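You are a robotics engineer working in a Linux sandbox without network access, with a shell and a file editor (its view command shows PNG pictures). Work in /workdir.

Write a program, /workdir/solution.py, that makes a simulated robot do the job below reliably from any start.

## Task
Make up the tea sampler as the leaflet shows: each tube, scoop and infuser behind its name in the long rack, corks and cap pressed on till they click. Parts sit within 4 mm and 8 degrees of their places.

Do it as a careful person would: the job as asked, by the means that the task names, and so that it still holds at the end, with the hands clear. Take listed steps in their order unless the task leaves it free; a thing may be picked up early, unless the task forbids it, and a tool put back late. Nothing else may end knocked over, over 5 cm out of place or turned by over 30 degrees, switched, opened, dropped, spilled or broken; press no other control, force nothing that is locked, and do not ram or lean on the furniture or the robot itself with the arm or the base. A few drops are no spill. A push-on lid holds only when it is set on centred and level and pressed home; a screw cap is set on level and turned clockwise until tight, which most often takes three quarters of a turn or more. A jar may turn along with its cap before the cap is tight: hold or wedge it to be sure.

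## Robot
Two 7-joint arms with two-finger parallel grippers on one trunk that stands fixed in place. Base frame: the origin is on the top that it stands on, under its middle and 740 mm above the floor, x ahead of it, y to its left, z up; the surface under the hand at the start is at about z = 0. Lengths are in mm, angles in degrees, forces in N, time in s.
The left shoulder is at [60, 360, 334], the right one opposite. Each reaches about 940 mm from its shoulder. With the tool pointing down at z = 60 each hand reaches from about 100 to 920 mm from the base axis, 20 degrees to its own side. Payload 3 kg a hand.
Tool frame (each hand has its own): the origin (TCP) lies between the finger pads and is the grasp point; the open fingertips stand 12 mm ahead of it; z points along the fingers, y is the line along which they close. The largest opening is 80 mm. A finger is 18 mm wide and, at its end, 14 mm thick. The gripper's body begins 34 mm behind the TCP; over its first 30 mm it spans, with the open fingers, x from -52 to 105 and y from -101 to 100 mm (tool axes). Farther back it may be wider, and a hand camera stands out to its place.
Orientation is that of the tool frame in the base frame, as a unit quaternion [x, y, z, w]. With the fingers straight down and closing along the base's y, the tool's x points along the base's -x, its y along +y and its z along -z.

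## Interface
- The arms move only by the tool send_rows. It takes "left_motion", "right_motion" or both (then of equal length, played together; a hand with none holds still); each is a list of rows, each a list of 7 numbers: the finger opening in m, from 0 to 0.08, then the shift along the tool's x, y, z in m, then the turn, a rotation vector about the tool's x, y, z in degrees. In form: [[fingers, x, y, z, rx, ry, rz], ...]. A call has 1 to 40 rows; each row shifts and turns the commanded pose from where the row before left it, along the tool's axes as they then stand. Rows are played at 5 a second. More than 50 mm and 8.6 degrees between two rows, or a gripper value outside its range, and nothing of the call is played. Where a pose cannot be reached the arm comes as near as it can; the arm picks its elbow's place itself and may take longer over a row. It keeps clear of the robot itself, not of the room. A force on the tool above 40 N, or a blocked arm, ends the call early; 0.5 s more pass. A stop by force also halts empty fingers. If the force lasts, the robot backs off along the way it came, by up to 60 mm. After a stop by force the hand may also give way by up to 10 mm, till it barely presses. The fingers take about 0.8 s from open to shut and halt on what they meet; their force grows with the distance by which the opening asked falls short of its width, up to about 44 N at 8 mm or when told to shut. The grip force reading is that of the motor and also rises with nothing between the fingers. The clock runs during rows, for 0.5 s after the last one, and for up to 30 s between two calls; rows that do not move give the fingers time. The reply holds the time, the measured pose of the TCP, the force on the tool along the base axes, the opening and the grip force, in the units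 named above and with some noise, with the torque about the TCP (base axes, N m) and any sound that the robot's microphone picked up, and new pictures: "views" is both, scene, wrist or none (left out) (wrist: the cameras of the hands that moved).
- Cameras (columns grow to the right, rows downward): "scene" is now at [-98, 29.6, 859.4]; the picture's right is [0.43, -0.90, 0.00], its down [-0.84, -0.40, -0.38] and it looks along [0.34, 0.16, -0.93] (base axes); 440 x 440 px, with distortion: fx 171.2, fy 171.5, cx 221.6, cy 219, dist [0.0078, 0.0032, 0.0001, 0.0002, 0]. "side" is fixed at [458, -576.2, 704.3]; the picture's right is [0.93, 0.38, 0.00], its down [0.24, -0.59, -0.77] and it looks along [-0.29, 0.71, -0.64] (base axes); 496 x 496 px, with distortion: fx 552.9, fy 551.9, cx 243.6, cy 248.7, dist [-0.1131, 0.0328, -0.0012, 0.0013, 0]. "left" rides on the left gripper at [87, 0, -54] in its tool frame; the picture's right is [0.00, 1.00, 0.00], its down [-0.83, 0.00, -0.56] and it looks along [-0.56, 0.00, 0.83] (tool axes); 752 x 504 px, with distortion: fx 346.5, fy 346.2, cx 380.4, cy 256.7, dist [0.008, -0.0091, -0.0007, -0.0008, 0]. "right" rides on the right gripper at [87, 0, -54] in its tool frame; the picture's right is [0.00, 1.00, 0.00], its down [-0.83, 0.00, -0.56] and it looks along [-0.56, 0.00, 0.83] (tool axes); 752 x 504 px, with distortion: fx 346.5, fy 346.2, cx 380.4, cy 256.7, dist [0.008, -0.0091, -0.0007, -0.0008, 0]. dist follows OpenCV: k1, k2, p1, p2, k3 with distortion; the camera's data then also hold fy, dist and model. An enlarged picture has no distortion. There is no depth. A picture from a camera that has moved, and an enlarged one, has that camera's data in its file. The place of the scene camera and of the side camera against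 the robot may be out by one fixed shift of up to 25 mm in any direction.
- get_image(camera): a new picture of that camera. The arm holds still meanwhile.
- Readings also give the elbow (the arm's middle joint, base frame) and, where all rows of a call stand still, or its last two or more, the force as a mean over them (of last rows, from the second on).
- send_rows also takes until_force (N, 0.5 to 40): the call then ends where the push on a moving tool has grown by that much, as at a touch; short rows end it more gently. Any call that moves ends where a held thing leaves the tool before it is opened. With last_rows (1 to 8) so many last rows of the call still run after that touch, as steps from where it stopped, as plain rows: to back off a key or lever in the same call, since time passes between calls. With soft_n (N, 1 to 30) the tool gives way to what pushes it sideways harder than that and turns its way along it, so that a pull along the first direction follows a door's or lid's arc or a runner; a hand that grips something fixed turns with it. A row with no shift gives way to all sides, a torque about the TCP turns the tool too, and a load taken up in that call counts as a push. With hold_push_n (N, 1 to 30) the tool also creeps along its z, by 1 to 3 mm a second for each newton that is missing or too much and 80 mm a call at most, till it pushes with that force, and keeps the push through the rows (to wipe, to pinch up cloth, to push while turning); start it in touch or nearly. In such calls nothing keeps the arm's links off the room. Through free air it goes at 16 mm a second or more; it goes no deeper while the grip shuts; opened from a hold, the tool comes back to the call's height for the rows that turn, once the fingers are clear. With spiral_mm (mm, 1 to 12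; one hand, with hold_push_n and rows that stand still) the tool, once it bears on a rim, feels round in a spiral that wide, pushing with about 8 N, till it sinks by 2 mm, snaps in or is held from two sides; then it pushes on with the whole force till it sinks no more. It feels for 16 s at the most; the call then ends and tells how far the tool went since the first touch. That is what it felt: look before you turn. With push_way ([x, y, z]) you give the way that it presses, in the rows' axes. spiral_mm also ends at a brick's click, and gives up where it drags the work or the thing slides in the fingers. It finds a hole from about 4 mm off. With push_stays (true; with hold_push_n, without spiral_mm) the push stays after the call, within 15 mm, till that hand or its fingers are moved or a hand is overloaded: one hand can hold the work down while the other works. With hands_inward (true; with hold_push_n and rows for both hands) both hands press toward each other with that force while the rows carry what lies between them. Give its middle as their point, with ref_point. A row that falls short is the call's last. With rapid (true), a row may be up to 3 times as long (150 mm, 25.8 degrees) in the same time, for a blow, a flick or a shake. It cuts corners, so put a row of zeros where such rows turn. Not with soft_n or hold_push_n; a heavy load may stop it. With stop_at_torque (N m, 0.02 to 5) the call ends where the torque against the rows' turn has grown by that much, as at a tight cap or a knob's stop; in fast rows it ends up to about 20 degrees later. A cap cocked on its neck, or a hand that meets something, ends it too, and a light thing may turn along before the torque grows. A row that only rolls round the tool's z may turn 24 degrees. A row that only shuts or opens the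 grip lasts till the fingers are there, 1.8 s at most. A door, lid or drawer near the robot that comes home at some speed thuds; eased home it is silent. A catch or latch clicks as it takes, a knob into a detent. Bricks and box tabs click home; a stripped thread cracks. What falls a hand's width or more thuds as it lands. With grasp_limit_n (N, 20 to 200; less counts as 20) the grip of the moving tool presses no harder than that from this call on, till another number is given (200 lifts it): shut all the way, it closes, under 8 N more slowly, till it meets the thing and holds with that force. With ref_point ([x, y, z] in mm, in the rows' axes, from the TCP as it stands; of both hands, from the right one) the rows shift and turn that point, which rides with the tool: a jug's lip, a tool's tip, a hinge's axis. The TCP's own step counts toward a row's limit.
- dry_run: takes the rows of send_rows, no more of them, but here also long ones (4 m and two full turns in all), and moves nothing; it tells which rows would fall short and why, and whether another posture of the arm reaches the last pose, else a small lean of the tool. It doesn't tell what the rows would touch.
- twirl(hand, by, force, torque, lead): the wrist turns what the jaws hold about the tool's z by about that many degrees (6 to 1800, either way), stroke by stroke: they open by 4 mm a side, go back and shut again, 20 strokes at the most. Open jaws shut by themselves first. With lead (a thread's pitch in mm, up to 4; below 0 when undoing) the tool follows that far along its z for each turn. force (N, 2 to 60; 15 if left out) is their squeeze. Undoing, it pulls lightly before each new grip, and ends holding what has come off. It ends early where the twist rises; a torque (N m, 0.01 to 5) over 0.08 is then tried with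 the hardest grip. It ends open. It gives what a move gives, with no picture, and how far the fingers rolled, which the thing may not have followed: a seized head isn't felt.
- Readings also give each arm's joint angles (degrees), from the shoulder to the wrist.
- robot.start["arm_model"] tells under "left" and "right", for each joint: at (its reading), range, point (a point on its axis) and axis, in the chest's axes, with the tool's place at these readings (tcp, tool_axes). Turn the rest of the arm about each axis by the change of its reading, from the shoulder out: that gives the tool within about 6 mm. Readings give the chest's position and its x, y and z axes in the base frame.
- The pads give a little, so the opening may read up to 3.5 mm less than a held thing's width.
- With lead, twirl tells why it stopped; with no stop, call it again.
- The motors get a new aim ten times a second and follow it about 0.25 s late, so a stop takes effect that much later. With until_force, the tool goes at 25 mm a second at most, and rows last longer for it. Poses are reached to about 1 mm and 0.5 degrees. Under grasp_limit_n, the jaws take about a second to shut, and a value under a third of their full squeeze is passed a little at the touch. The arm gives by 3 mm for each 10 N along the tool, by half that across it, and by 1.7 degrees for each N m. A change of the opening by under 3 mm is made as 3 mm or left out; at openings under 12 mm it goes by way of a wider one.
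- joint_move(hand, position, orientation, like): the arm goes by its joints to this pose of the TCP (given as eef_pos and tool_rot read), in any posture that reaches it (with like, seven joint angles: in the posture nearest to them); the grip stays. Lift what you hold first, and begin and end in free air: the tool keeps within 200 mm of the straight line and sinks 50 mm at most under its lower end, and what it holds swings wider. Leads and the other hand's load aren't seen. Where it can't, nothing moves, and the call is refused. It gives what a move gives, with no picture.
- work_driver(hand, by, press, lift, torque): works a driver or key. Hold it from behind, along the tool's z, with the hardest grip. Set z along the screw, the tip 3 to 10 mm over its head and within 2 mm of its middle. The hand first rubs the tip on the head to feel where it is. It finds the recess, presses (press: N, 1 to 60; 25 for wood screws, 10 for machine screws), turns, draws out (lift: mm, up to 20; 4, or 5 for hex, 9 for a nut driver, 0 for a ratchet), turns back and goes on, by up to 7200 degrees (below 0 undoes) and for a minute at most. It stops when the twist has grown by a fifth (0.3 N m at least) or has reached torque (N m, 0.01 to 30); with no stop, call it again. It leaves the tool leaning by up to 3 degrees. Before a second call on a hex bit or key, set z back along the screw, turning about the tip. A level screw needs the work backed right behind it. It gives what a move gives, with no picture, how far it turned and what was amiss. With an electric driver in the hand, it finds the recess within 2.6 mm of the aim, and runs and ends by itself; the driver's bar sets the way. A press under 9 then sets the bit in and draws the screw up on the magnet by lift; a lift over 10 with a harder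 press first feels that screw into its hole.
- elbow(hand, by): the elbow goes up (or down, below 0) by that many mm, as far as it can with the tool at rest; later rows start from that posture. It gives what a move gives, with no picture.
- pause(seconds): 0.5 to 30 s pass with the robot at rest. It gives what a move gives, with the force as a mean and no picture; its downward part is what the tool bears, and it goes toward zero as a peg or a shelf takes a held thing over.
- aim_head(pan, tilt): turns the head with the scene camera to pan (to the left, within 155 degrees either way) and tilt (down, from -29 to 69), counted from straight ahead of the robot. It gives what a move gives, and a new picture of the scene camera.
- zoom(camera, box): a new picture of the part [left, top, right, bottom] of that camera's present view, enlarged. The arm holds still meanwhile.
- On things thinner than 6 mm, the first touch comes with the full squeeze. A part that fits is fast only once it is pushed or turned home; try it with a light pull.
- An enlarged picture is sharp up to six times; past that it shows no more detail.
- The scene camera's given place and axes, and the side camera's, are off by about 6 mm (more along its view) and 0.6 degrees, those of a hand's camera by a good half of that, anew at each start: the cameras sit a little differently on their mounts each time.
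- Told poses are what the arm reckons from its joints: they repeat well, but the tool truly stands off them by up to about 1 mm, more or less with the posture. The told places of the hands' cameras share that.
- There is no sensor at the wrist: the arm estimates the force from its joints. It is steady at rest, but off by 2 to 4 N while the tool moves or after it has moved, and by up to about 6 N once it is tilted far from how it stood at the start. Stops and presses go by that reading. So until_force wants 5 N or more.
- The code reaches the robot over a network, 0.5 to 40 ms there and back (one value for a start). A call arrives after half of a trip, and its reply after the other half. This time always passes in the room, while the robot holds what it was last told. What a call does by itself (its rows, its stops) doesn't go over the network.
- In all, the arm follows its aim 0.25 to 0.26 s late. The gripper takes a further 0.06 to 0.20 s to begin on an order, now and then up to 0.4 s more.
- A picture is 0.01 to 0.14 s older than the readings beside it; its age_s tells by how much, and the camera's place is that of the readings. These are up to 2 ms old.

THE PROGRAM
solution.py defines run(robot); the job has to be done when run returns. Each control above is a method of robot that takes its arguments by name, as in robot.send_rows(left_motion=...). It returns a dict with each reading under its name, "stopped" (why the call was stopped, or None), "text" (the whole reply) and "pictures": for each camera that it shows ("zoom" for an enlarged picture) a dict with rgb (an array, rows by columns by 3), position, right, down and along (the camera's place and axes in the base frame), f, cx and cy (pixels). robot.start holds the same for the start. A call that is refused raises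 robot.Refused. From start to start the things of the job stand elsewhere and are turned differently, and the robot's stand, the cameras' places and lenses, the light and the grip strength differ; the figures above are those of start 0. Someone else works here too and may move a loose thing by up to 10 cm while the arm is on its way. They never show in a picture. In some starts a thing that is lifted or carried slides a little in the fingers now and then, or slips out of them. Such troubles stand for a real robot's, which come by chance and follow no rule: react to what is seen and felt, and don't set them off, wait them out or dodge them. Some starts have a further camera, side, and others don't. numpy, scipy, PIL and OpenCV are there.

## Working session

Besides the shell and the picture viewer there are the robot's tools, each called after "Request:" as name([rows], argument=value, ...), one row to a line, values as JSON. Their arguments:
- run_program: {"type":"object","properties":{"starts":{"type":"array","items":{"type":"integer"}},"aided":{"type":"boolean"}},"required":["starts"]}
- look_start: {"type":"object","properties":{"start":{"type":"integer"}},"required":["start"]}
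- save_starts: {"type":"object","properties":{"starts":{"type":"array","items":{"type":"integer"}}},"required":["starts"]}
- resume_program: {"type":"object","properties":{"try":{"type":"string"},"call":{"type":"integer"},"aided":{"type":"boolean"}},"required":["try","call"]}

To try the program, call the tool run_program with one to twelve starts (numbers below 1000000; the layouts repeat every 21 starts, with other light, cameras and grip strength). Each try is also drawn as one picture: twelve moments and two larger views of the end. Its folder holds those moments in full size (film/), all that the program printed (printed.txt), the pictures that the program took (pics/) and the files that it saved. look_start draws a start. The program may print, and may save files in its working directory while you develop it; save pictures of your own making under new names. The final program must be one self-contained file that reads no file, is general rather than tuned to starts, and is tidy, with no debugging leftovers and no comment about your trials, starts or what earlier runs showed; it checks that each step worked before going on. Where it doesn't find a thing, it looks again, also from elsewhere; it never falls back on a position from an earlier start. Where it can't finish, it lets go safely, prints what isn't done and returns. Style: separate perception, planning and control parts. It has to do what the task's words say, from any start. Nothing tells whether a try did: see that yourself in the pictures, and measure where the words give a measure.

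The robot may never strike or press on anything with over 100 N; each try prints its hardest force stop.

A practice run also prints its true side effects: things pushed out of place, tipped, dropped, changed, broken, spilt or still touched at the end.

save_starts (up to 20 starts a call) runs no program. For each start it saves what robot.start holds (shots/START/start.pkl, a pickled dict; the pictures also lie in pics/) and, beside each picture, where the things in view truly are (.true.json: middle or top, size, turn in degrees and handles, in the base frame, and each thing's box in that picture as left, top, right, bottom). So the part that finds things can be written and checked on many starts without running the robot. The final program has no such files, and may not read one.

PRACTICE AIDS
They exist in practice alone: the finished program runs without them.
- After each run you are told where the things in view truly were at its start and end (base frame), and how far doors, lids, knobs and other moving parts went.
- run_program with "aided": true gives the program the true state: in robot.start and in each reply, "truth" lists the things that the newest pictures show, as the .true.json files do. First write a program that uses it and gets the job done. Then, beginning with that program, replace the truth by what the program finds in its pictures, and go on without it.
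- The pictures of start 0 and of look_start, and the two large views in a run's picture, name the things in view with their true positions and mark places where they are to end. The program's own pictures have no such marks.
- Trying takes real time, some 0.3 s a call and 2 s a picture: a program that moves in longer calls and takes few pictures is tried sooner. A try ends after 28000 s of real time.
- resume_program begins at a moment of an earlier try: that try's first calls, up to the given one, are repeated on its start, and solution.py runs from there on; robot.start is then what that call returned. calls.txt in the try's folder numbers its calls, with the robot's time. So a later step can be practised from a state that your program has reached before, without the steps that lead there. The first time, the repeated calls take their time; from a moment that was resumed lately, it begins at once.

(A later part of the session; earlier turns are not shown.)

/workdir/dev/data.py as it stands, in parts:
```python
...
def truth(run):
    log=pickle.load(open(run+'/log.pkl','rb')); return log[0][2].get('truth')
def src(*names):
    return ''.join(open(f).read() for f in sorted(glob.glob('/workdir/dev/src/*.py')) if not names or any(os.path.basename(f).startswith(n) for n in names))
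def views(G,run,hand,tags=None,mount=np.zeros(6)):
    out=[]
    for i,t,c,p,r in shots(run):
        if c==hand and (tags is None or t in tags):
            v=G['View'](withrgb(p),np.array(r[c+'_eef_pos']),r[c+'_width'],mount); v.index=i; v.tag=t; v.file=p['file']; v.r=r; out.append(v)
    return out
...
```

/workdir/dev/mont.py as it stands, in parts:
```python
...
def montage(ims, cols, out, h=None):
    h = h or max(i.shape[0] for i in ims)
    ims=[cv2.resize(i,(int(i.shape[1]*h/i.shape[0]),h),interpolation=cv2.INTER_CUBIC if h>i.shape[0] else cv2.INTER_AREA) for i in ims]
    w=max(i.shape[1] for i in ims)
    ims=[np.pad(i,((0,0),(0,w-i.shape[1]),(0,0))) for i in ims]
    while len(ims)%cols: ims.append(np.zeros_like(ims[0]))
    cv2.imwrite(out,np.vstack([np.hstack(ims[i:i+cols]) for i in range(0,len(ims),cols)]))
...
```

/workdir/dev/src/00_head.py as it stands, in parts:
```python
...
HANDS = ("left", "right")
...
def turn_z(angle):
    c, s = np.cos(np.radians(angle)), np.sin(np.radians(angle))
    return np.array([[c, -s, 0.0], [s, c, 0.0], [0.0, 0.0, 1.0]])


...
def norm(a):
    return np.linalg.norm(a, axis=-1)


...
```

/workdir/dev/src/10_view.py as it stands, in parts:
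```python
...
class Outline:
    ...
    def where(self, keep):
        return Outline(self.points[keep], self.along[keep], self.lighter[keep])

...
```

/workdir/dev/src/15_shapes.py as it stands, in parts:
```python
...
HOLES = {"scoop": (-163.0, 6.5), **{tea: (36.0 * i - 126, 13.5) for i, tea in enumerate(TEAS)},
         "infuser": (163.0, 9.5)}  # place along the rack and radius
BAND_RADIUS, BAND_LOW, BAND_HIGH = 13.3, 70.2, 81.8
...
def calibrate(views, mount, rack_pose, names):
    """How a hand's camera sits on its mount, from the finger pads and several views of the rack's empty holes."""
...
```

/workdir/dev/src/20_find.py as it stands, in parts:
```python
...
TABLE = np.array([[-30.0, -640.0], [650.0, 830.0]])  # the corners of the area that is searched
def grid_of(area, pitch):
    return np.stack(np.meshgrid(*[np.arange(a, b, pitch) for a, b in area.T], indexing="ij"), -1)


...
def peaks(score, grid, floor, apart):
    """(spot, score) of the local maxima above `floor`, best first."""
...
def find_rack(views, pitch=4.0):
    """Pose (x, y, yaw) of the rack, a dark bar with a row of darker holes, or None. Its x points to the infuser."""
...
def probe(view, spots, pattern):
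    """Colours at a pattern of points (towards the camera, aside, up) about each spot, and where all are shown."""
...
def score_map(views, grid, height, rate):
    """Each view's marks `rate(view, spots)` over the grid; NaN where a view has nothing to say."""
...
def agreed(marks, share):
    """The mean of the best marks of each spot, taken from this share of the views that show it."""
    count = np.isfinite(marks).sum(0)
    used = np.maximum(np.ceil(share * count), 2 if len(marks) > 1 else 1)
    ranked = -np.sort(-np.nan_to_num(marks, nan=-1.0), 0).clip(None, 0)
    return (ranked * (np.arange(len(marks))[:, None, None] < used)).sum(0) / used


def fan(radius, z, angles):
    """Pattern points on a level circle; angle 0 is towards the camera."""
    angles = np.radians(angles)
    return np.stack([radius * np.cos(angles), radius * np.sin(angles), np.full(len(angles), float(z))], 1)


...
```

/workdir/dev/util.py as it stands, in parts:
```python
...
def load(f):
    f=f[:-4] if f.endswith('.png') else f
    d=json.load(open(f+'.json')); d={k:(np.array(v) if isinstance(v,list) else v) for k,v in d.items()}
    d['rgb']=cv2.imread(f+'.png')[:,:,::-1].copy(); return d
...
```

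```bash
cd /workdir && cat dev/an5.py dev/show.py dev/layouts.py dev/ev_reach.py; nproc; python3 -c "
import sys; sys.path.insert(0,'dev')
from data import *
t=truth('runs/013_start21'); 
for x in t: print(x)
"; ls runs/013_start21 runs/013_start21/pics
```

```text
import sys,time; sys.path.insert(0,'dev')
from data import *; from mont import montage
exec(src()); np.set_printoptions(precision=1,suppress=True,linewidth=200)
ims=[]
for n in (1,7,8,19):
    run='runs/006_start%d'%n; T=truth(run); rk=[t for t in T if 'rack' in t['name']][0]; S=[]
    for h in HANDS:
        V=views(globals(),run,h,['survey']); t0=time.time(); pose=find_rack(V)
        f=calibrate(V+views(globals(),run,h,['calib'])[:2],np.zeros(6),pose,list(HOLES)); S+=V
        print(n,h,pose,f.values[6:9],rk['centre'][:2],rk['yaw'],round(time.time()-t0,1))
    grid=grid_of(TABLE,3.); t0=time.time()
    A=[agreed(score_map(S,grid,26,rate_stopper(13.5)),.7),agreed(score_map(S,grid,26,rate_stopper(10.5)),.7),agreed(score_map(S,grid,82,rate_band(6)),.5)]
    print(time.time()-t0)
    for a in A: print([(int(p[0]),int(p[1]),round(s,2)) for p,s in peaks(a,grid,.1,20)[:13]])
    ims.append((np.stack(A,-1).clip(0,1)[::-1,::-1]*400).clip(0,255).astype(np.uint8))
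montage(ims,2,'v/a.png',400)
import sys; sys.path.insert(0,'/workdir/dev')
from data import *; from mont import montage
run=sys.argv[1]; S=shots(run)
if len(sys.argv)==2: print(' '.join('%d:%s'%(i,t) for i,t,c,p,r in S))
else:
    ids=list(map(int,sys.argv[2].split(','))); box=list(map(int,sys.argv[3].split(','))) if len(sys.argv)>3 else [0,0,752,504]
    cols=int(sys.argv[4]) if len(sys.argv)>4 else 3; h=int(sys.argv[5]) if len(sys.argv)>5 else 360
    ims=[]
    for i,t,c,p,r in S:
        if i in ids:
            im=cv2.imread(p['file'])[box[1]:box[3],box[0]:box[2]]; im=cv2.resize(im,None,fx=h/im.shape[0],fy=h/im.shape[0],interpolation=cv2.INTER_CUBIC); cv2.putText(im,'%d %s'%(i,t),(5,15),0,.5,(0,255,0),1); ims.append(im)
    montage(ims,cols,'/workdir/v/a.png')
import json, glob, numpy as np
def layout(n):
    out=[]
    for f in sorted(glob.glob(f'/workdir/shots/{n}/pics/*.true.json')):
        d=json.load(open(f)); d=d if isinstance(d,list) else d.get('things',d)
        for t in d:
            if not any(t['name']==o['name'] and np.allclose(t['centre'],o['centre'],atol=3) for o in out): out.append(t)
    return out
if __name__=='__main__':
    for n in range(20):
        L=layout(n); print(n,len(L),sum('cork' in t['name'] for t in L),sum('tube' in t['name'] for t in L),[(t['name'],t['centre'],t['size']) for t in L if not any(k in t['name'] for k in('cork','tube','rack','scoop','stick'))])
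import sys,time; sys.path.insert(0,'dev')
from data import *; from layouts import layout
exec(src())
PARK=np.array([0.,-55,0,80,0,60,0])
def world(L):
    B=[Block(np.array([300.,0,-50]),(600,1500,50))]
    rack=[t for t in L if 'rack' in t['name']][0]; c=at_height(rack['centre'],0); A=turn_z(rack['yaw'])
    B+=[Block(c,(182,24,42),A),Block(c,(188,45,6),A)]
    th={t['name'].split()[0] if 'tube' in t['name'] else t['name'].split()[1]:t for t in L if 'cork' not in t['name'] and 'rack' not in t['name']}
    cans={k:Can(np.array(t['centre']),0,t['foot_top_z'][1],t['size'][0]/2) for k,t in th.items()}
    corks=[np.array(t['centre']) for t in L if 'cork' in t['name']]
    for i,p in enumerate(corks): cans['cork%d'%i]=Can(p,0,27,13.5)
    for a,b in (('rosehip','scoop'),('mint','infuser')):
        pa,pb=cans[a].centre,cans[b].centre; d=pb-pa
        B.append(Block(at_height((pa+pb)/2,0),(56,82,25),turn_z(np.degrees(np.arctan2(d[1],d[0])))))
    return B,cans,(lambda n:c+A@[HOLES[n][0],0,0]),rack['yaw']
Y=np.arange(-180,180,15.)
def best(h,p,lean,yaws,o,B,rise=130):
    s=stances(Space(h,PARK,B),p,lean,yaws,o,rise); return s[0].mark if s else 0
if __name__=='__main__':
  for n in map(int,sys.argv[1:]):
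    B,cans,hole,ry=world(layout(n)); line=[]; t0=time.time()
    for k in TEAS+('scoop','infuser'):
        p=at_height(cans.pop(k).centre,97); H=at_height(hole(k),97); res=[]; A=B+list(cans.values())
        for lean in (0,15,30,-15):
            for h in HANDS:
                a=best(h,p,lean,Y,42,A); b=best(h,H,lean,Y,32,A) if a>0 else 0
                res.append((min(a,b),h[0],lean))
            if max(res)[0]>.45: break
        m=max(res); line.append('%s %s%d %.2f'%(k[:5],m[1],m[2],m[0])); cans[k+'_']=Can(H,0,106,13.5)
    print(n,' | '.join(line),round(time.time()-t0),flush=True)
2
{'name': 'sampler rack', 'centre': [203.0, 181.0, 21.0], 'size': [376.0, 90.0, 42.0], 'yaw': -93.0, 'tilt': 0, 'foot_top_z': [0.0, 42.0]}
{'name': 'mint tube', 'centre': [233.0, -157.0, 56.0], 'size': [27.0, 27.0, 100.0], 'yaw': -113.0, 'tilt': 0, 'foot_top_z': [6.0, 106.0]}
{'name': 'rose tube', 'centre': [176.0, 466.0, 56.0], 'size': [27.0, 27.0, 100.0], 'yaw': -82.0, 'tilt': 0, 'foot_top_z': [6.0, 106.0]}
{'name': 'chamomile tube', 'centre': [302.0, -213.0, 56.0], 'size': [27.0, 27.0, 100.0], 'yaw': -89.0, 'tilt': 0, 'foot_top_z': [6.0, 106.0]}
{'name': 'lavender tube', 'centre': [184.0, 581.0, 56.0], 'size': [27.0, 27.0, 100.0], 'yaw': -108.0, 'tilt': 0, 'foot_top_z': [6.0, 106.0]}
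{'name': 'marigold tube', 'centre': [234.0, -215.0, 56.0], 'size': [27.0, 27.0, 100.0], 'yaw': -65.0, 'tilt': 0, 'foot_top_z': [6.0, 106.0]}
{'name': 'cornflower tube', 'centre': [252.0, 577.0, 56.0], 'size': [27.0, 27.0, 100.0], 'yaw': -84.0, 'tilt': 0, 'foot_top_z': [6.0, 106.0]}
{'name': 'rosehip tube', 'centre': [180.0, 524.0, 56.0], 'size': [27.0, 27.0, 100.0], 'yaw': -97.0, 'tilt': 0, 'foot_top_z': [6.0, 106.0]}
{'name': 'cinnamon tube', 'centre': [231.0, -99.0, 56.0], 'size': [27.0, 27.0, 100.0], 'yaw': -104.0, 'tilt': 0, 'foot_top_z': [6.0, 106.0]}
{'name': 'tea scoop', 'centre': [248.0, 519.0, 60.0], 'size': [27.0, 27.0, 108.0], 'yaw': -94.0, 'tilt': 0, 'foot_top_z': [6.0, 114.0]}
{'name': 'stick infuser', 'centre': [301.0, -156.0, 56.0], 'size': [19.0, 18.0, 100.0], 'yaw': -88.0, 'tilt': 0, 'foot_top_z': [6.0, 106.0]}
{'name': 'cork stopper', 'centre': [16.0, 224.0, 14.0], 'size': [27.0, 27.0, 27.0], 'yaw': 165.0, 'tilt': 0, 'foot_top_z': [0.0, 27.0]}
{'name': 'cork stopper', 'centre': [389.0, 484.0, 14.0], 'size': [27.0, 27.0, 27.0], 'yaw': -12.0, 'tilt': 0, 'foot_top_z': [0.0, 27.0]}
{'name': 'cork stopper', 'centre': [356.0, 62.0, 14.0], 'size': [27.0, 27.0, 27.0], 'yaw': 12.0, 'tilt': 0, 'foot_top_z': [0.0, 27.0]}
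{'name': 'cork stopper', 'centre': [96.0, 231.0, 14.0], 'size': [27.0, 27.0, 27.0], 'yaw': 128.0, 'tilt': 0, 'foot_top_z': [0.0, 27.0]}
{'name': 'cork stopper', 'centre': [75.0, 62.0, 14.0], 'size': [27.0, 27.0, 27.0], 'yaw': -3.0, 'tilt': 0, 'foot_top_z': [0.0, 27.0]}
runs/013_start21:
calls.txt
film
film.png
log.pkl
pics
printed.txt
solution.py

runs/013_start21/pics:
000_left.json
000_left.png
000_right.json
000_right.png
000_scene.json
000_scene.png
000_side.json
000_side.png
011_left.json
011_left.png
014_left.json
014_left.png
016_left.json
016_left.png
023_right.json
023_right.png
025_right.json
025_right.png
027_right.json
027_right.png
030_right.json
030_right.png
033_right.json
033_right.png
036_right.json
036_right.png
044_left.json
044_left.png
047_left.json
047_left.png
050_left.json
050_left.png
```

View /workdir/start0/pics/000_side.png

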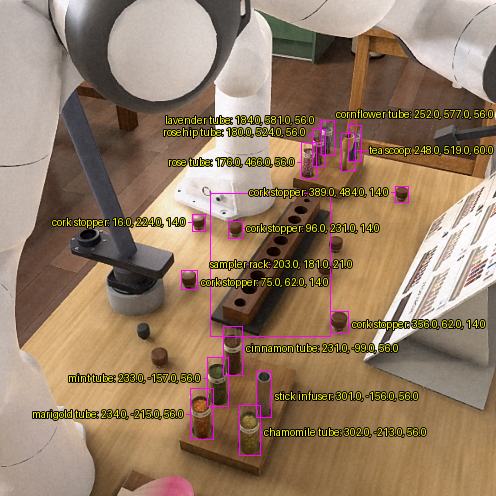

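```bash
cd /workdir && python3 dev/show.py runs/013_start21 && python3 dev/show.py runs/013_start21 11,14,16,23,25,27 0,0,752,504 2 504
```

```text
0:None 0:None 0:None 0:None 9:survey 11:survey 13:survey 18:survey 20:survey 22:survey 24:calib 26:calib 28:calib 34:calib 36:calib 38:calib
```

View /workdir/v/a.png

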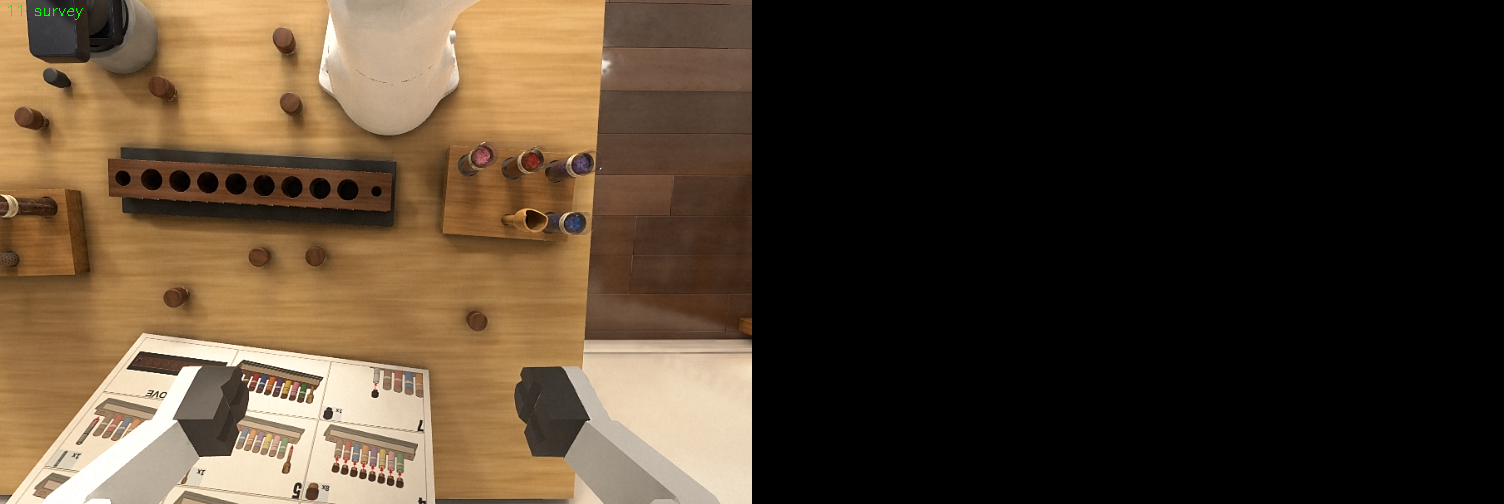

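```bash
cd /workdir && python3 dev/show.py runs/013_start21 9,11,13,18,20,22 0,0,752,504 2 504
```

```text
(no output)
```

View /workdir/v/a.png

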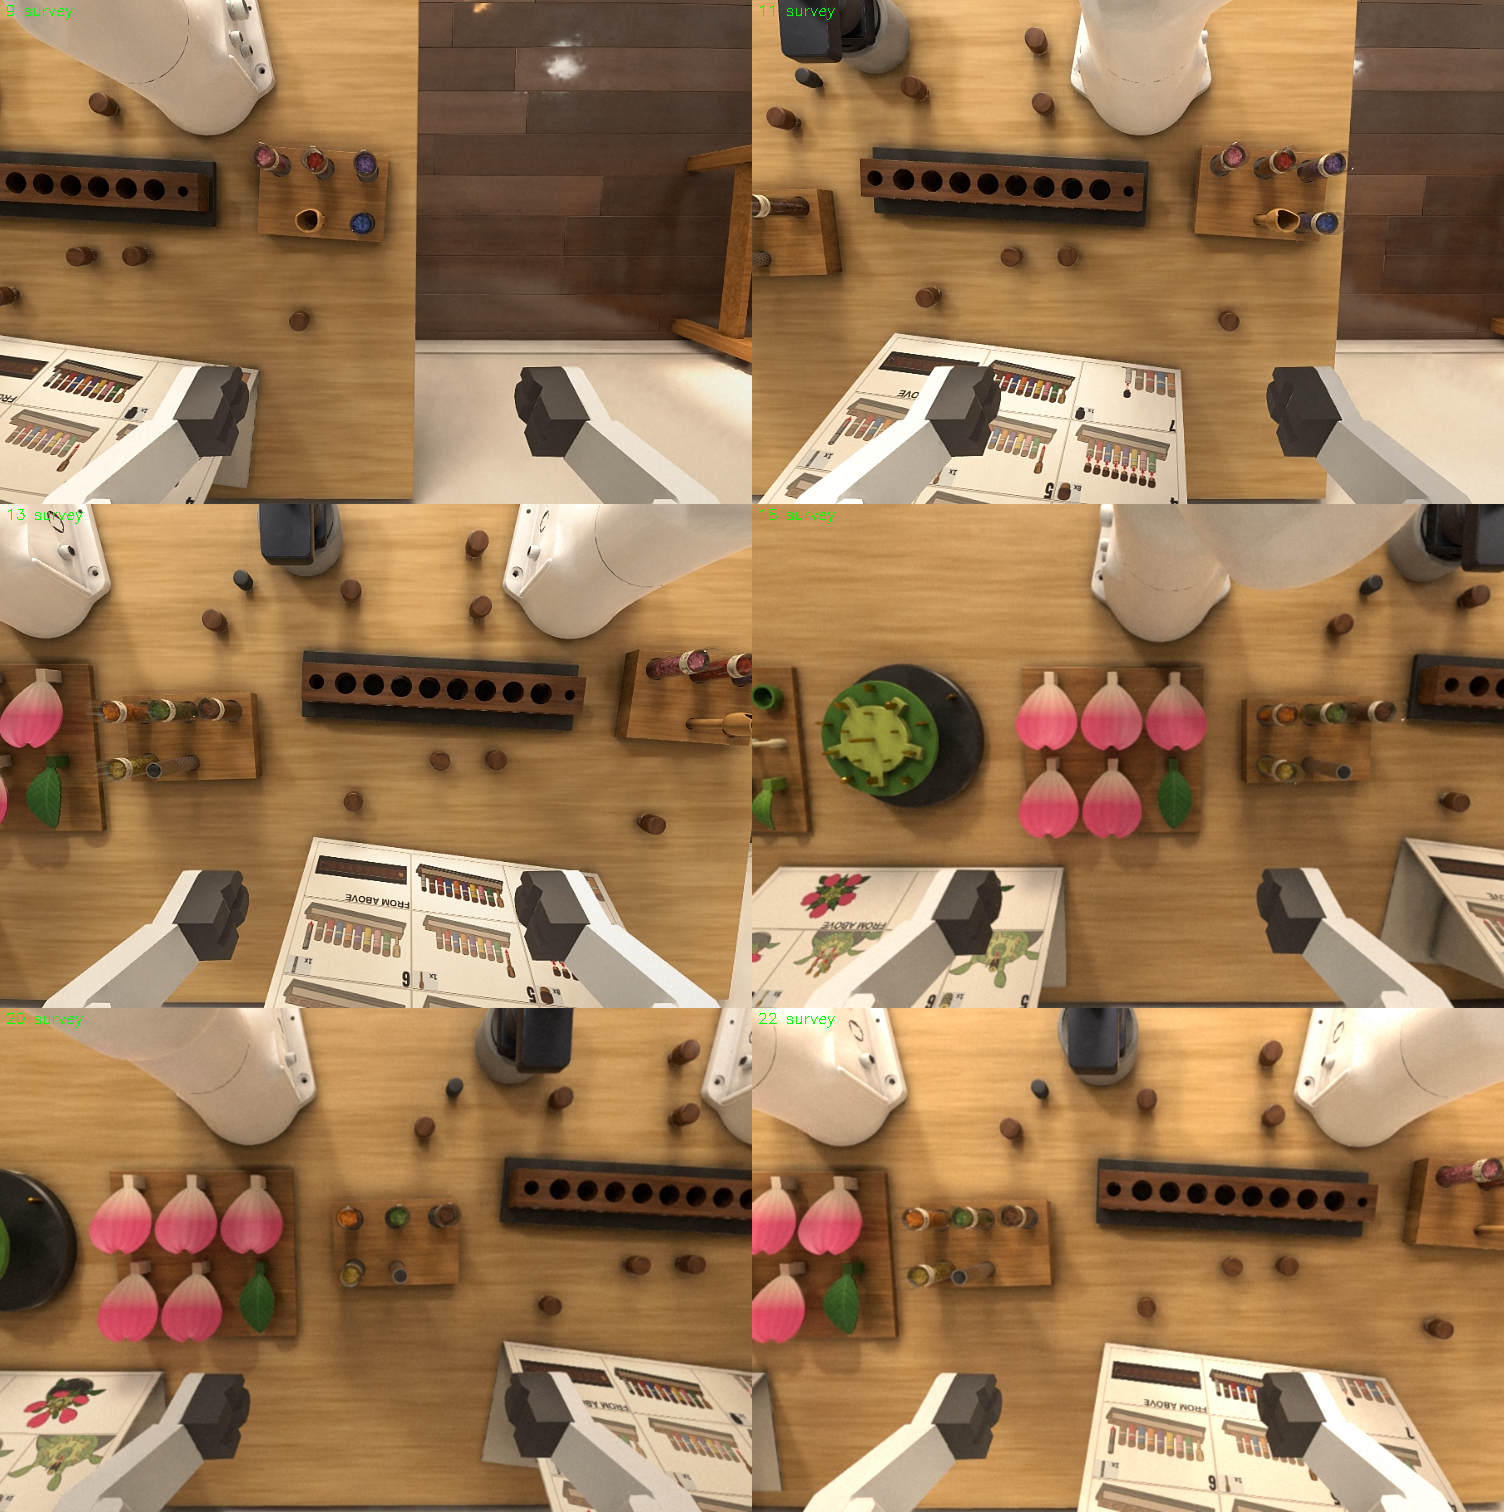

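```bash
cd /workdir && cat > dev/prep.py <<'EOF'
import sys,time,pickle; sys.path.insert(0,'dev')
from data import *
exec(src()); np.set_printoptions(precision=1,suppress=True,linewidth=200)
M={}
for n in range(21,33):
    run='runs/013_start%d'%n; T=truth(run); rk=[t for t in T if 'rack' in t['name']][0]
    S={h:views(globals(),run,h,['survey']) for h in HANDS}; pose=find_rack(S['left']+S['right']); M[n]={'pose':pose}
    for h in HANDS:
        f=calibrate(views(globals(),run,h,['calib'])+S[h][1:],np.zeros(6),pose,list(HOLES)); M[n][h]=f.values[:6]; M[n]['pose'+h]=f.values[6:9]
        print(n,h[0],f.values[:9],round(f.support,2),rk['centre'][:2],rk['yaw'])
pickle.dump(M,open('dev/m13.pkl','wb'))
EOF
time python3 dev/prep.py; python3 dev/show.py runs/013_start21 24,26,28,34,36,38 0,0,752,504 3 330
```

```text
21 l [ -0.1  -1.4   1.8  -0.2  -0.1  -0.  202.4 180.7 -92.8] 1.0 [203.0, 181.0] -93.0
21 r [  0.5  -2.5  -3.   -0.2   0.3   0.2 202.7 181.  -92.9] 1.0 [203.0, 181.0] -93.0
22 l [  1.3   1.1   2.3  -0.3   0.1  -0.  266.4   0.6 -90.5] 0.99 [266.0, 0.0] -90.0
22 r [  0.2   1.5   4.4  -0.1   0.3   0.2 266.5   0.2 -90.6] 0.99 [266.0, 0.0] -90.0
23 l [  2.7   2.2   6.9  -0.    0.   -0.3 308.  224.  -87.4] 0.99 [308.0, 224.0] -87.0
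23 r [  1.2   1.1  -0.9  -0.1   0.1  -0.1 307.9 224.1 -87.5] 1.0 [308.0, 224.0] -87.0
24 l [  0.4   0.3   9.1  -0.5   0.2  -0.1 260.2 320.3 -89.9] 1.0 [260.0, 320.0] -90.0
24 r [ -0.9  -1.8   5.2  -0.3  -0.2   0.3 260.5 319.8 -90.1] 1.0 [260.0, 320.0] -90.0
25 l [ -1.9  -1.9  -6.4  -0.2   0.2  -0.  277.  241.8 -85.6] 0.99 [277.0, 242.0] -86.0
25 r [  1.   -3.    1.4   0.   -0.   -0.3 276.8 241.5 -85.5] 1.0 [277.0, 242.0] -86.0
26 l [  0.1  -0.6   6.   -0.2  -0.1   0.1 247.2  76.1 -86.8] 0.91 [247.0, 76.0] -87.0
26 r [ -2.5   2.7   0.4  -0.3  -0.    0.2 247.   75.8 -86.8] 0.95 [247.0, 76.0] -87.0
27 l [ -0.1   0.5   1.7  -0.3   0.2  -0.3 266.5  18.3 -87.9] 1.0 [266.0, 19.0] -88.0
27 r [  1.8   2.1  -0.1  -0.4   0.1  -0.  266.3  18.8 -87.9] 0.99 [266.0, 19.0] -88.0
28 l [  0.    0.9  -2.    0.1  -0.6   0.1 229.3 -22.  -82.7] 0.84 [228.0, -20.0] -83.0
28 r [ -2.5   0.5  -5.1   0.    0.1  -0.2 228.  -20.  -82.6] 1.0 [228.0, -20.0] -83.0
29 l [  0.7   0.6   1.5  -0.4  -0.1  -0.4 259.4  20.6  88. ] 1.0 [259.0, 20.0] 88.0
29 r [  2.3   0.1   0.2  -0.2   0.4   0.  259.1  19.9  88. ] 1.0 [259.0, 20.0] 88.0
30 l [  1.5  -1.3   2.7  -0.4   0.5   0.2 269.4 231.5 -87.7] 1.0 [269.0, 232.0] -88.0
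30 r [  2.   -0.7   3.    0.1   0.1   0.3 269.4 231.5 -87.7] 0.98 [269.0, 232.0] -88.0
31 l [ -0.2  -2.1   0.9   0.1   0.1  -0.1 288.4 -19.8 -79.5] 1.0 [288.0, -20.0] -80.0
31 r [ -4.6   1.8   3.4   0.1  -0.2   0.1 288.4 -20.4 -79.6] 0.98 [288.0, -20.0] -80.0
32 l [ -2.1  -1.   -3.3  -0.4  -0.1  -0.  247.1 319.4 -93. ] 0.99 [246.0, 319.0] -93.0
32 r [  3.7  -3.6   6.5  -0.3   0.1  -0.3 246.  319.5 -93. ] 0.99 [246.0, 319.0] -93.0
real	0m11.461s
user	0m11.353s
sys	0m0.232s
```

View /workdir/v/a.png

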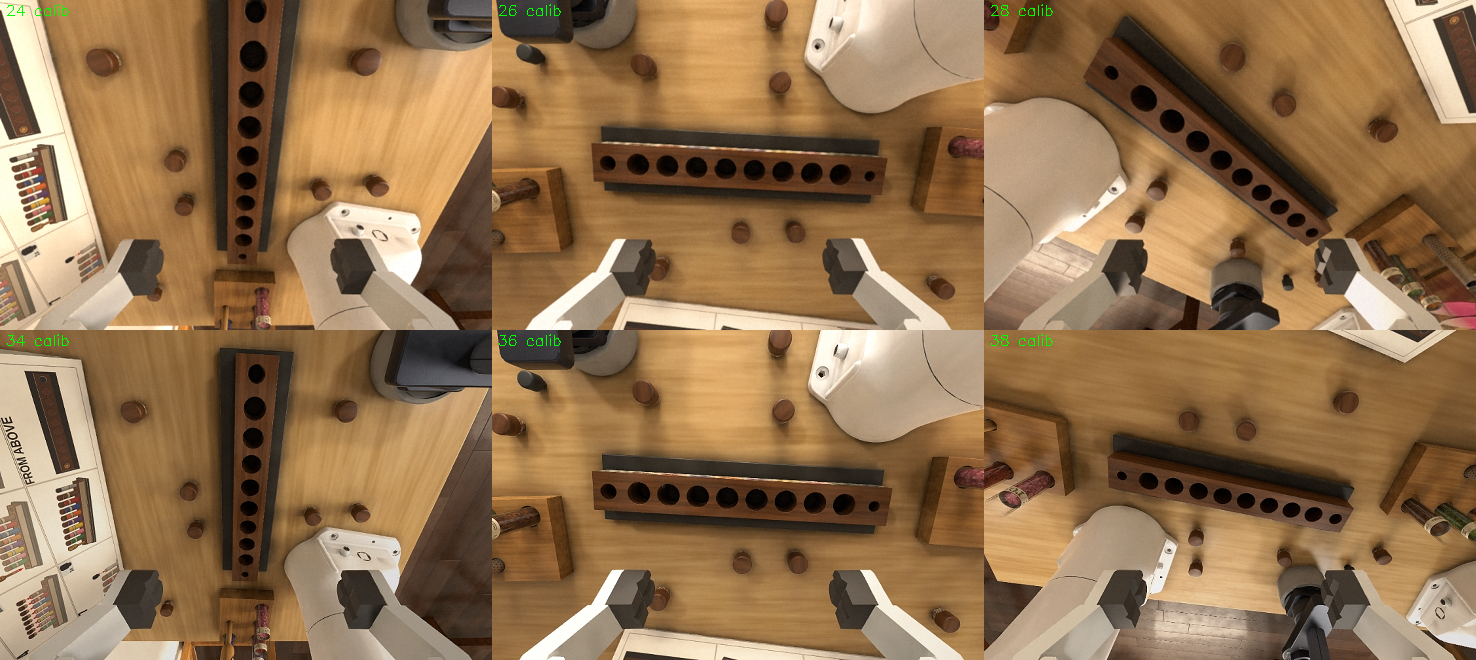

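```bash
cd /workdir && cat >> dev/data.py <<'EOF'
def survey(G,n,tags=('survey',)):
    M=pickle.load(open('/workdir/dev/m13.pkl','rb'))[n]; run='/workdir/runs/013_start%d'%n
    return [v for h in ('left','right') for v in views(G,run,h,tags,M[h])],truth(run),M['poseright']
EOF
cat > dev/an6.py <<'EOF'
import sys,time; sys.path.insert(0,'dev')
from data import *; from mont import montage
exec(src()); np.set_printoptions(precision=1,suppress=True,linewidth=200)
def rate_band(floor):
    angles = [-60, -40, -20, 0, 20, 40, 60]
    pattern = np.concatenate([fan(BAND_RADIUS, floor + z, angles) for z in (76, 60, 93)])
    def rate(view, spots):
        colours, shown = probe(view, spots, pattern)
        band, below, above = colours.min(2).reshape(len(spots), 3, -1).swapaxes(0, 1)
        slant = norm(view.position[:2] - spots) / (view.position[2] - floor - 76)
        marks = np.sort((band-np.maximum(below, above)) / (band+40), 1)[:, 1:].clip(-0.2, 0.5).mean(1)
        return np.where(shown & (slant > 0.2), marks, np.nan)
    return rate
ims=[]
for n in range(21,33):
    S,T,rp=survey(globals(),n); grid=grid_of(TABLE,2.5); t0=time.time()
    m=score_map(S,grid,82,rate_band(6)); a=agreed(m,.6)
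    P=np.array([t['centre'][:2] for t in T if 'tube' in t['name']]); pk=peaks(a,grid,.02,20)
    print(n,round(time.time()-t0,1),'true',[max([round(s,2) for p,s in pk if norm(p-q)<5]+[0]) for q in P],'false',[(int(p[0]),int(p[1]),round(s,2)) for p,s in pk if norm(p-P).min()>=5][:5])
    ims.append(cv2.cvtColor((a[::1,::1].clip(0,1)*800).clip(0,255).astype(np.uint8),cv2.COLOR_GRAY2BGR))
montage(ims,3,'v/a.png',240)
EOF
python3 dev/an6.py
```

```text
21 1.4 true [0.45, 0.36, 0.43, 0.22, 0.47, 0.17, 0.39, 0.45] false [(487, 67, 0.33), (212, 277, 0.26), (197, -387, 0.23), (475, 260, 0.21), (215, 90, 0.2)]
22 1.4 true [0.45, 0.3, 0.4, 0.31, 0.27, 0.37, 0.49, 0.43] false [(442, 120, 0.23), (275, 90, 0.21), (272, 55, 0.2), (272, 22, 0.19), (237, -542, 0.19)]
23 1.2 true [0.41, 0.28, 0.43, 0.28, 0.47, 0.22, 0.34, 0.43] false [(582, 65, 0.33), (585, 97, 0.27), (295, 315, 0.25), (482, -530, 0.23), (240, -342, 0.22)]
24 1.3 true [0.39, 0.2, 0.39, 0.27, 0.4, 0.26, 0.28, 0.47] false [(257, 407, 0.34), (242, -322, 0.29), (257, 272, 0.29), (257, 375, 0.29), (260, 305, 0.28)]
25 1.3 true [0.38, 0.28, 0.37, 0.14, 0.43, 0.17, 0.23, 0.42] false [(240, -340, 0.38), (570, 130, 0.34), (265, 337, 0.26), (482, -530, 0.23), (280, 297, 0.19)]
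26 1.3 true [0.45, 0.35, 0.46, 0.35, 0.44, 0.38, 0.47, 0.49] false [(585, -42, 0.28), (585, -15, 0.27), (237, 160, 0.19), (240, 127, 0.16), (485, -625, 0.16)]
27 1.4 true [0.4, 0.34, 0.37, 0.31, 0.4, 0.34, 0.49, 0.5] false [(585, -27, 0.35), (587, -5, 0.33), (577, 202, 0.29), (272, 40, 0.21), (272, 107, 0.2)]
28 1.4 true [0.43, 0.28, 0.21, 0.33, 0.34, 0.36, 0.48, 0.4] false [(582, -252, 0.29), (242, -590, 0.19), (217, 27, 0.19), (272, -240, 0.18), (210, 72, 0.18)]
29 1.3 true [0.41, 0.34, 0.34, 0.35, 0.39, 0.36, 0.5, 0.49] false [(557, -140, 0.31), (270, 75, 0.25), (260, 45, 0.23), (460, 152, 0.21), (545, 87, 0.21)]
30 1.4 true [0.46, 0.28, 0.43, 0.28, 0.45, 0.2, 0.32, 0.44] false [(580, 85, 0.31), (265, 322, 0.26), (582, 115, 0.26), (265, 290, 0.24), (482, -530, 0.22)]
31 1.4 true [0.39, 0.28, 0.31, 0.36, 0.21, 0.4, 0.48, 0.44] false [(277, 67, 0.23), (522, -67, 0.22), (387, 190, 0.2), (240, -587, 0.19), (285, 37, 0.18)]
32 1.4 true [0.39, 0.11, 0.41, 0.25, 0.4, 0.29, 0.23, 0.45] false [(250, 407, 0.36), (240, -325, 0.35), (250, 375, 0.31), (242, 272, 0.26), (357, -565, 0.26)]
```

View /workdir/v/a.png

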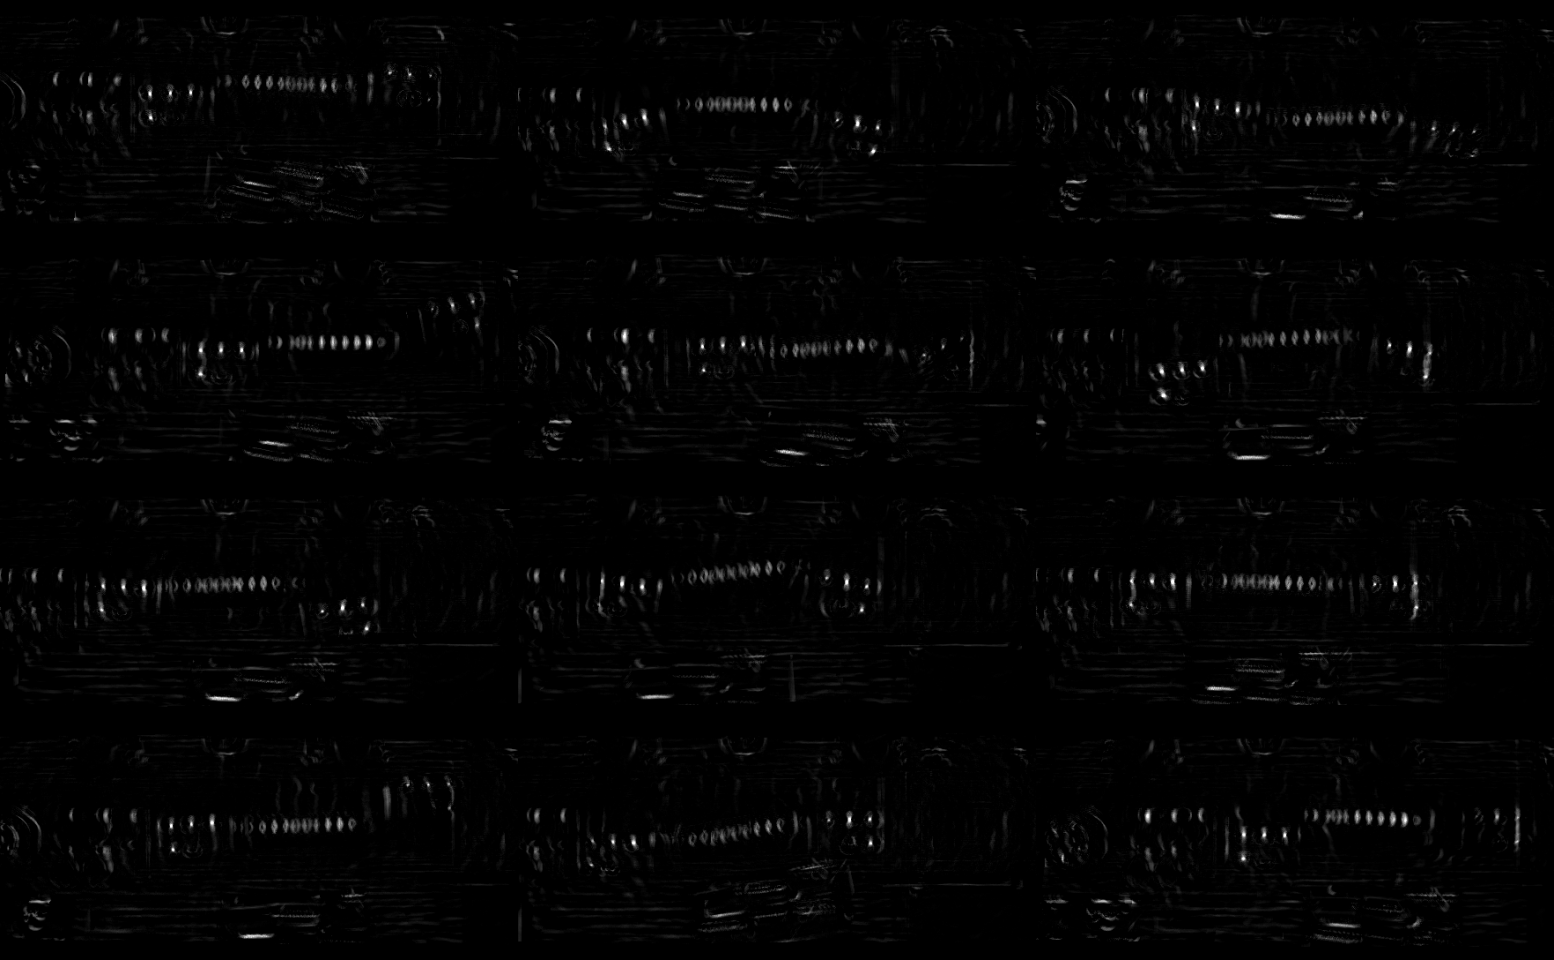

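```bash
cd /workdir && cat > dev/an6.py <<'EOF'
import sys,time; sys.path.insert(0,'dev')
from data import *; from mont import montage
exec(src()); np.set_printoptions(precision=1,suppress=True,linewidth=200)
def rate_band(floor):
    angles = [-60, -40, -20, 0, 20, 40, 60]
    pattern = np.concatenate([fan(BAND_RADIUS, floor + z, angles) for z in (76, 60, 93)]+[fan(21,floor+76,[-75,75])])
    def rate(view, spots):
        colours, shown = probe(view, spots, pattern)
        white=colours.min(2)
        band, below, above = white[:,:21].reshape(len(spots), 3, -1).swapaxes(0, 1)
        slant = norm(view.position[:2] - spots) / (view.position[2] - floor - 76)
        marks = np.sort((band-np.maximum(below, above)) / (band+40), 1)[:, 1:].clip(-0.2, 0.5).mean(1)
        mid=np.median(band,1)
        pale=np.median(band/(colours[:,:7].max(2)+10),1)
        marks*=((pale-0.25)/0.2).clip(0,1)
        ends=(mid-white[:,21:].max(1))/(mid+40)
        marks=np.minimum(marks,ends+0.15)
        return np.where(shown & (slant > 0.2), marks, np.nan)
    return rate
def find_stands(views,pitch=2.5):
    grid=grid_of(TABLE,pitch)
    a=ndimage.maximum_filter(agreed(score_map(views,grid,82,rate_band(6)),.6),3)
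    best=np.zeros(a.shape); arg=np.zeros(a.shape+(2,))
    for side in (1,-1):
        for yaw in np.arange(-180,180,2.):
            off=np.array([[0,-58],[0,0],[0,58],[68,58*side]])@turn_z(yaw)[:2,:2].T/pitch
            sh=[ndimage.shift(a,-np.round(o),order=0) if 0 else np.roll(a,tuple(-np.round(o).astype(int)),(0,1)) for o in off]
            s=sum(np.sqrt(x) for x in sh)**2/16
            arg[s>best]=yaw,side; best=np.maximum(best,s)
    return a,[(p,s,arg[tuple(np.round((p-TABLE[0])/pitch).astype(int))]) for p,s in peaks(best,grid,0.03,100)]
ims=[]
for n in range(21,33):
    S,T,rp=survey(globals(),n); grid=grid_of(TABLE,2.5); t0=time.time()
    a,st=find_stands(S)
    P=np.array([t['centre'][:2] for t in T if 'tube' in t['name']]); pk=peaks(a,grid,.02,20)
    print(n,round(time.time()-t0,1),'true',[max([round(s,2) for p,s in pk if norm(p-q)<7]+[0]) for q in P],'false',[(int(p[0]),int(p[1]),round(s,2)) for p,s in pk if norm(p-P).min()>=7][:3])
    print('     ',[(p.tolist(),round(s,2),y.tolist()) for p,s,y in st[:4]],P[[0,6]].tolist())
EOF
python3 dev/an6.py
```

```text
21 2.7 true [0.4, 0.36, 0.43, 0.22, 0.4, 0.17, 0.26, 0.41] false [(485, 60, 0.18), (442, 387, 0.16), (220, -582, 0.14)]
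      [([232.5, -160.0], 0.41, [0.0, -1.0]), ([177.5, 522.5], 0.25, [-4.0, 1.0]), ([500.0, 122.5], 0.09, [166.0, -1.0]), ([220.0, -577.5], 0.07, [142.0, -1.0])] [[233.0, -157.0], [180.0, 524.0]]
22 2.4 true [0.45, 0.3, 0.39, 0.27, 0.22, 0.37, 0.49, 0.43] false [(440, 117, 0.2), (522, -127, 0.15), (270, 87, 0.15)]
      [([315.0, -337.5], 0.37, [12.0, -1.0]), ([320.0, 320.0], 0.35, [-10.0, 1.0]), ([532.5, 137.5], 0.09, [-126.0, -1.0]), ([270.0, 30.0], 0.07, [-2.0, -1.0])] [[314.0, -340.0], [320.0, 322.0]]
23 2.6 true [0.4, 0.28, 0.43, 0.28, 0.41, 0.22, 0.34, 0.4] false [(582, 52, 0.21), (480, -542, 0.21), (582, 100, 0.2)]
      [([270.0, -127.5], 0.41, [-8.0, -1.0]), ([335.0, 542.5], 0.28, [-4.0, 1.0]), ([537.5, -532.5], 0.08, [94.0, -1.0]), ([575.0, 55.0], 0.08, [164.0, -1.0])] [[273.0, -127.0], [338.0, 544.0]]
24 2.5 true [0.39, 0.2, 0.39, 0.12, 0.4, 0.21, 0.23, 0.45] false [(245, -325, 0.21), (240, -252, 0.2), (547, 165, 0.16)]
      [([280.0, -15.0], 0.41, [0.0, -1.0]), ([152.5, 642.5], 0.18, [10.0, 1.0]), ([302.5, -320.0], 0.09, [90.0, 1.0]), ([482.5, -382.5], 0.09, [-132.0, 1.0])] [[280.0, -14.0], [154.0, 644.0]]
25 2.6 true [0.35, 0.28, 0.37, 0.14, 0.39, 0.16, 0.23, 0.41] false [(247, -340, 0.24), (572, 160, 0.2), (567, 132, 0.2)]
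      [([265.0, -60.0], 0.38, [2.0, -1.0]), ([270.0, 565.0], 0.2, [22.0, 1.0]), ([307.5, -337.5], 0.1, [88.0, 1.0]), ([480.0, -517.5], 0.09, [20.0, -1.0])] [[267.0, -60.0], [271.0, 565.0]]
26 2.3 true [0.45, 0.35, 0.46, 0.35, 0.44, 0.38, 0.39, 0.49] false [(582, 2, 0.2), (580, -57, 0.2), (482, -637, 0.15)]
      [([335.0, -227.5], 0.46, [4.0, -1.0]), ([277.5, 417.5], 0.37, [-10.0, 1.0]), ([525.0, 0.0], 0.09, [-86.0, 1.0]), ([-30.0, -62.5], 0.06, [94.0, 1.0])] [[337.0, -226.0], [278.0, 420.0]]
27 2.5 true [0.4, 0.34, 0.33, 0.3, 0.29, 0.34, 0.49, 0.5] false [(582, -22, 0.2), (582, 197, 0.14), (245, 102, 0.12)]
      [([270.0, -295.0], 0.37, [-2.0, -1.0]), ([330.0, 330.0], 0.36, [8.0, 1.0]), ([540.0, 27.5], 0.09, [48.0, 1.0]), ([565.0, 147.5], 0.07, [156.0, -1.0])] [[272.0, -291.0], [332.0, 331.0]]
28 2.5 true [0.43, 0.28, 0.19, 0.32, 0.15, 0.36, 0.47, 0.4] false [(580, -220, 0.17), (580, -245, 0.16), (582, -277, 0.15)]
      [([257.5, 290.0], 0.35, [-12.0, 1.0]), ([262.5, -345.0], 0.28, [-8.0, -1.0]), ([552.5, -130.0], 0.07, [-112.0, 1.0]), ([507.5, -7.5], 0.07, [48.0, -1.0])] [[263.0, -346.0], [259.0, 292.0]]
29 2.5 true [0.41, 0.34, 0.34, 0.3, 0.36, 0.36, 0.5, 0.49] false [(555, -127, 0.2), (245, 105, 0.17), (560, -87, 0.16)]
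      [([255.0, -315.0], 0.4, [-2.0, -1.0]), ([262.5, 377.5], 0.37, [2.0, 1.0]), ([567.5, -82.5], 0.09, [168.0, -1.0]), ([260.0, 135.0], 0.07, [8.0, -1.0])] [[256.0, -312.0], [263.0, 378.0]]
30 2.6 true [0.45, 0.24, 0.43, 0.23, 0.42, 0.17, 0.22, 0.4] false [(582, 55, 0.26), (580, 112, 0.19), (465, 350, 0.17)]
      [([262.5, -100.0], 0.42, [4.0, -1.0]), ([150.0, 572.5], 0.21, [2.0, 1.0]), ([580.0, 112.5], 0.09, [-172.0, -1.0]), ([480.0, -517.5], 0.08, [20.0, -1.0])] [[264.0, -98.0], [152.0, 574.0]]
31 2.5 true [0.39, 0.28, 0.21, 0.35, 0.16, 0.4, 0.48, 0.44] false [(517, -65, 0.18), (382, 200, 0.15), (512, 182, 0.14)]
      [([250.0, 300.0], 0.37, [0.0, 1.0]), ([312.5, -375.0], 0.29, [-2.0, -1.0]), ([492.5, 102.5], 0.09, [34.0, 1.0]), ([515.0, -22.5], 0.08, [-174.0, 1.0])] [[314.0, -372.0], [251.0, 299.0]]
32 2.6 true [0.39, 0.11, 0.41, 0.15, 0.36, 0.23, 0.23, 0.41] false [(245, -327, 0.25), (240, -252, 0.2), (240, -177, 0.19)]
      [([292.5, 5.0], 0.39, [0.0, -1.0]), ([242.5, 670.0], 0.17, [-2.0, 1.0]), ([302.5, -320.0], 0.11, [90.0, 1.0]), ([547.5, 222.5], 0.09, [-128.0, -1.0])] [[294.0, 7.0], [243.0, 668.0]]
```

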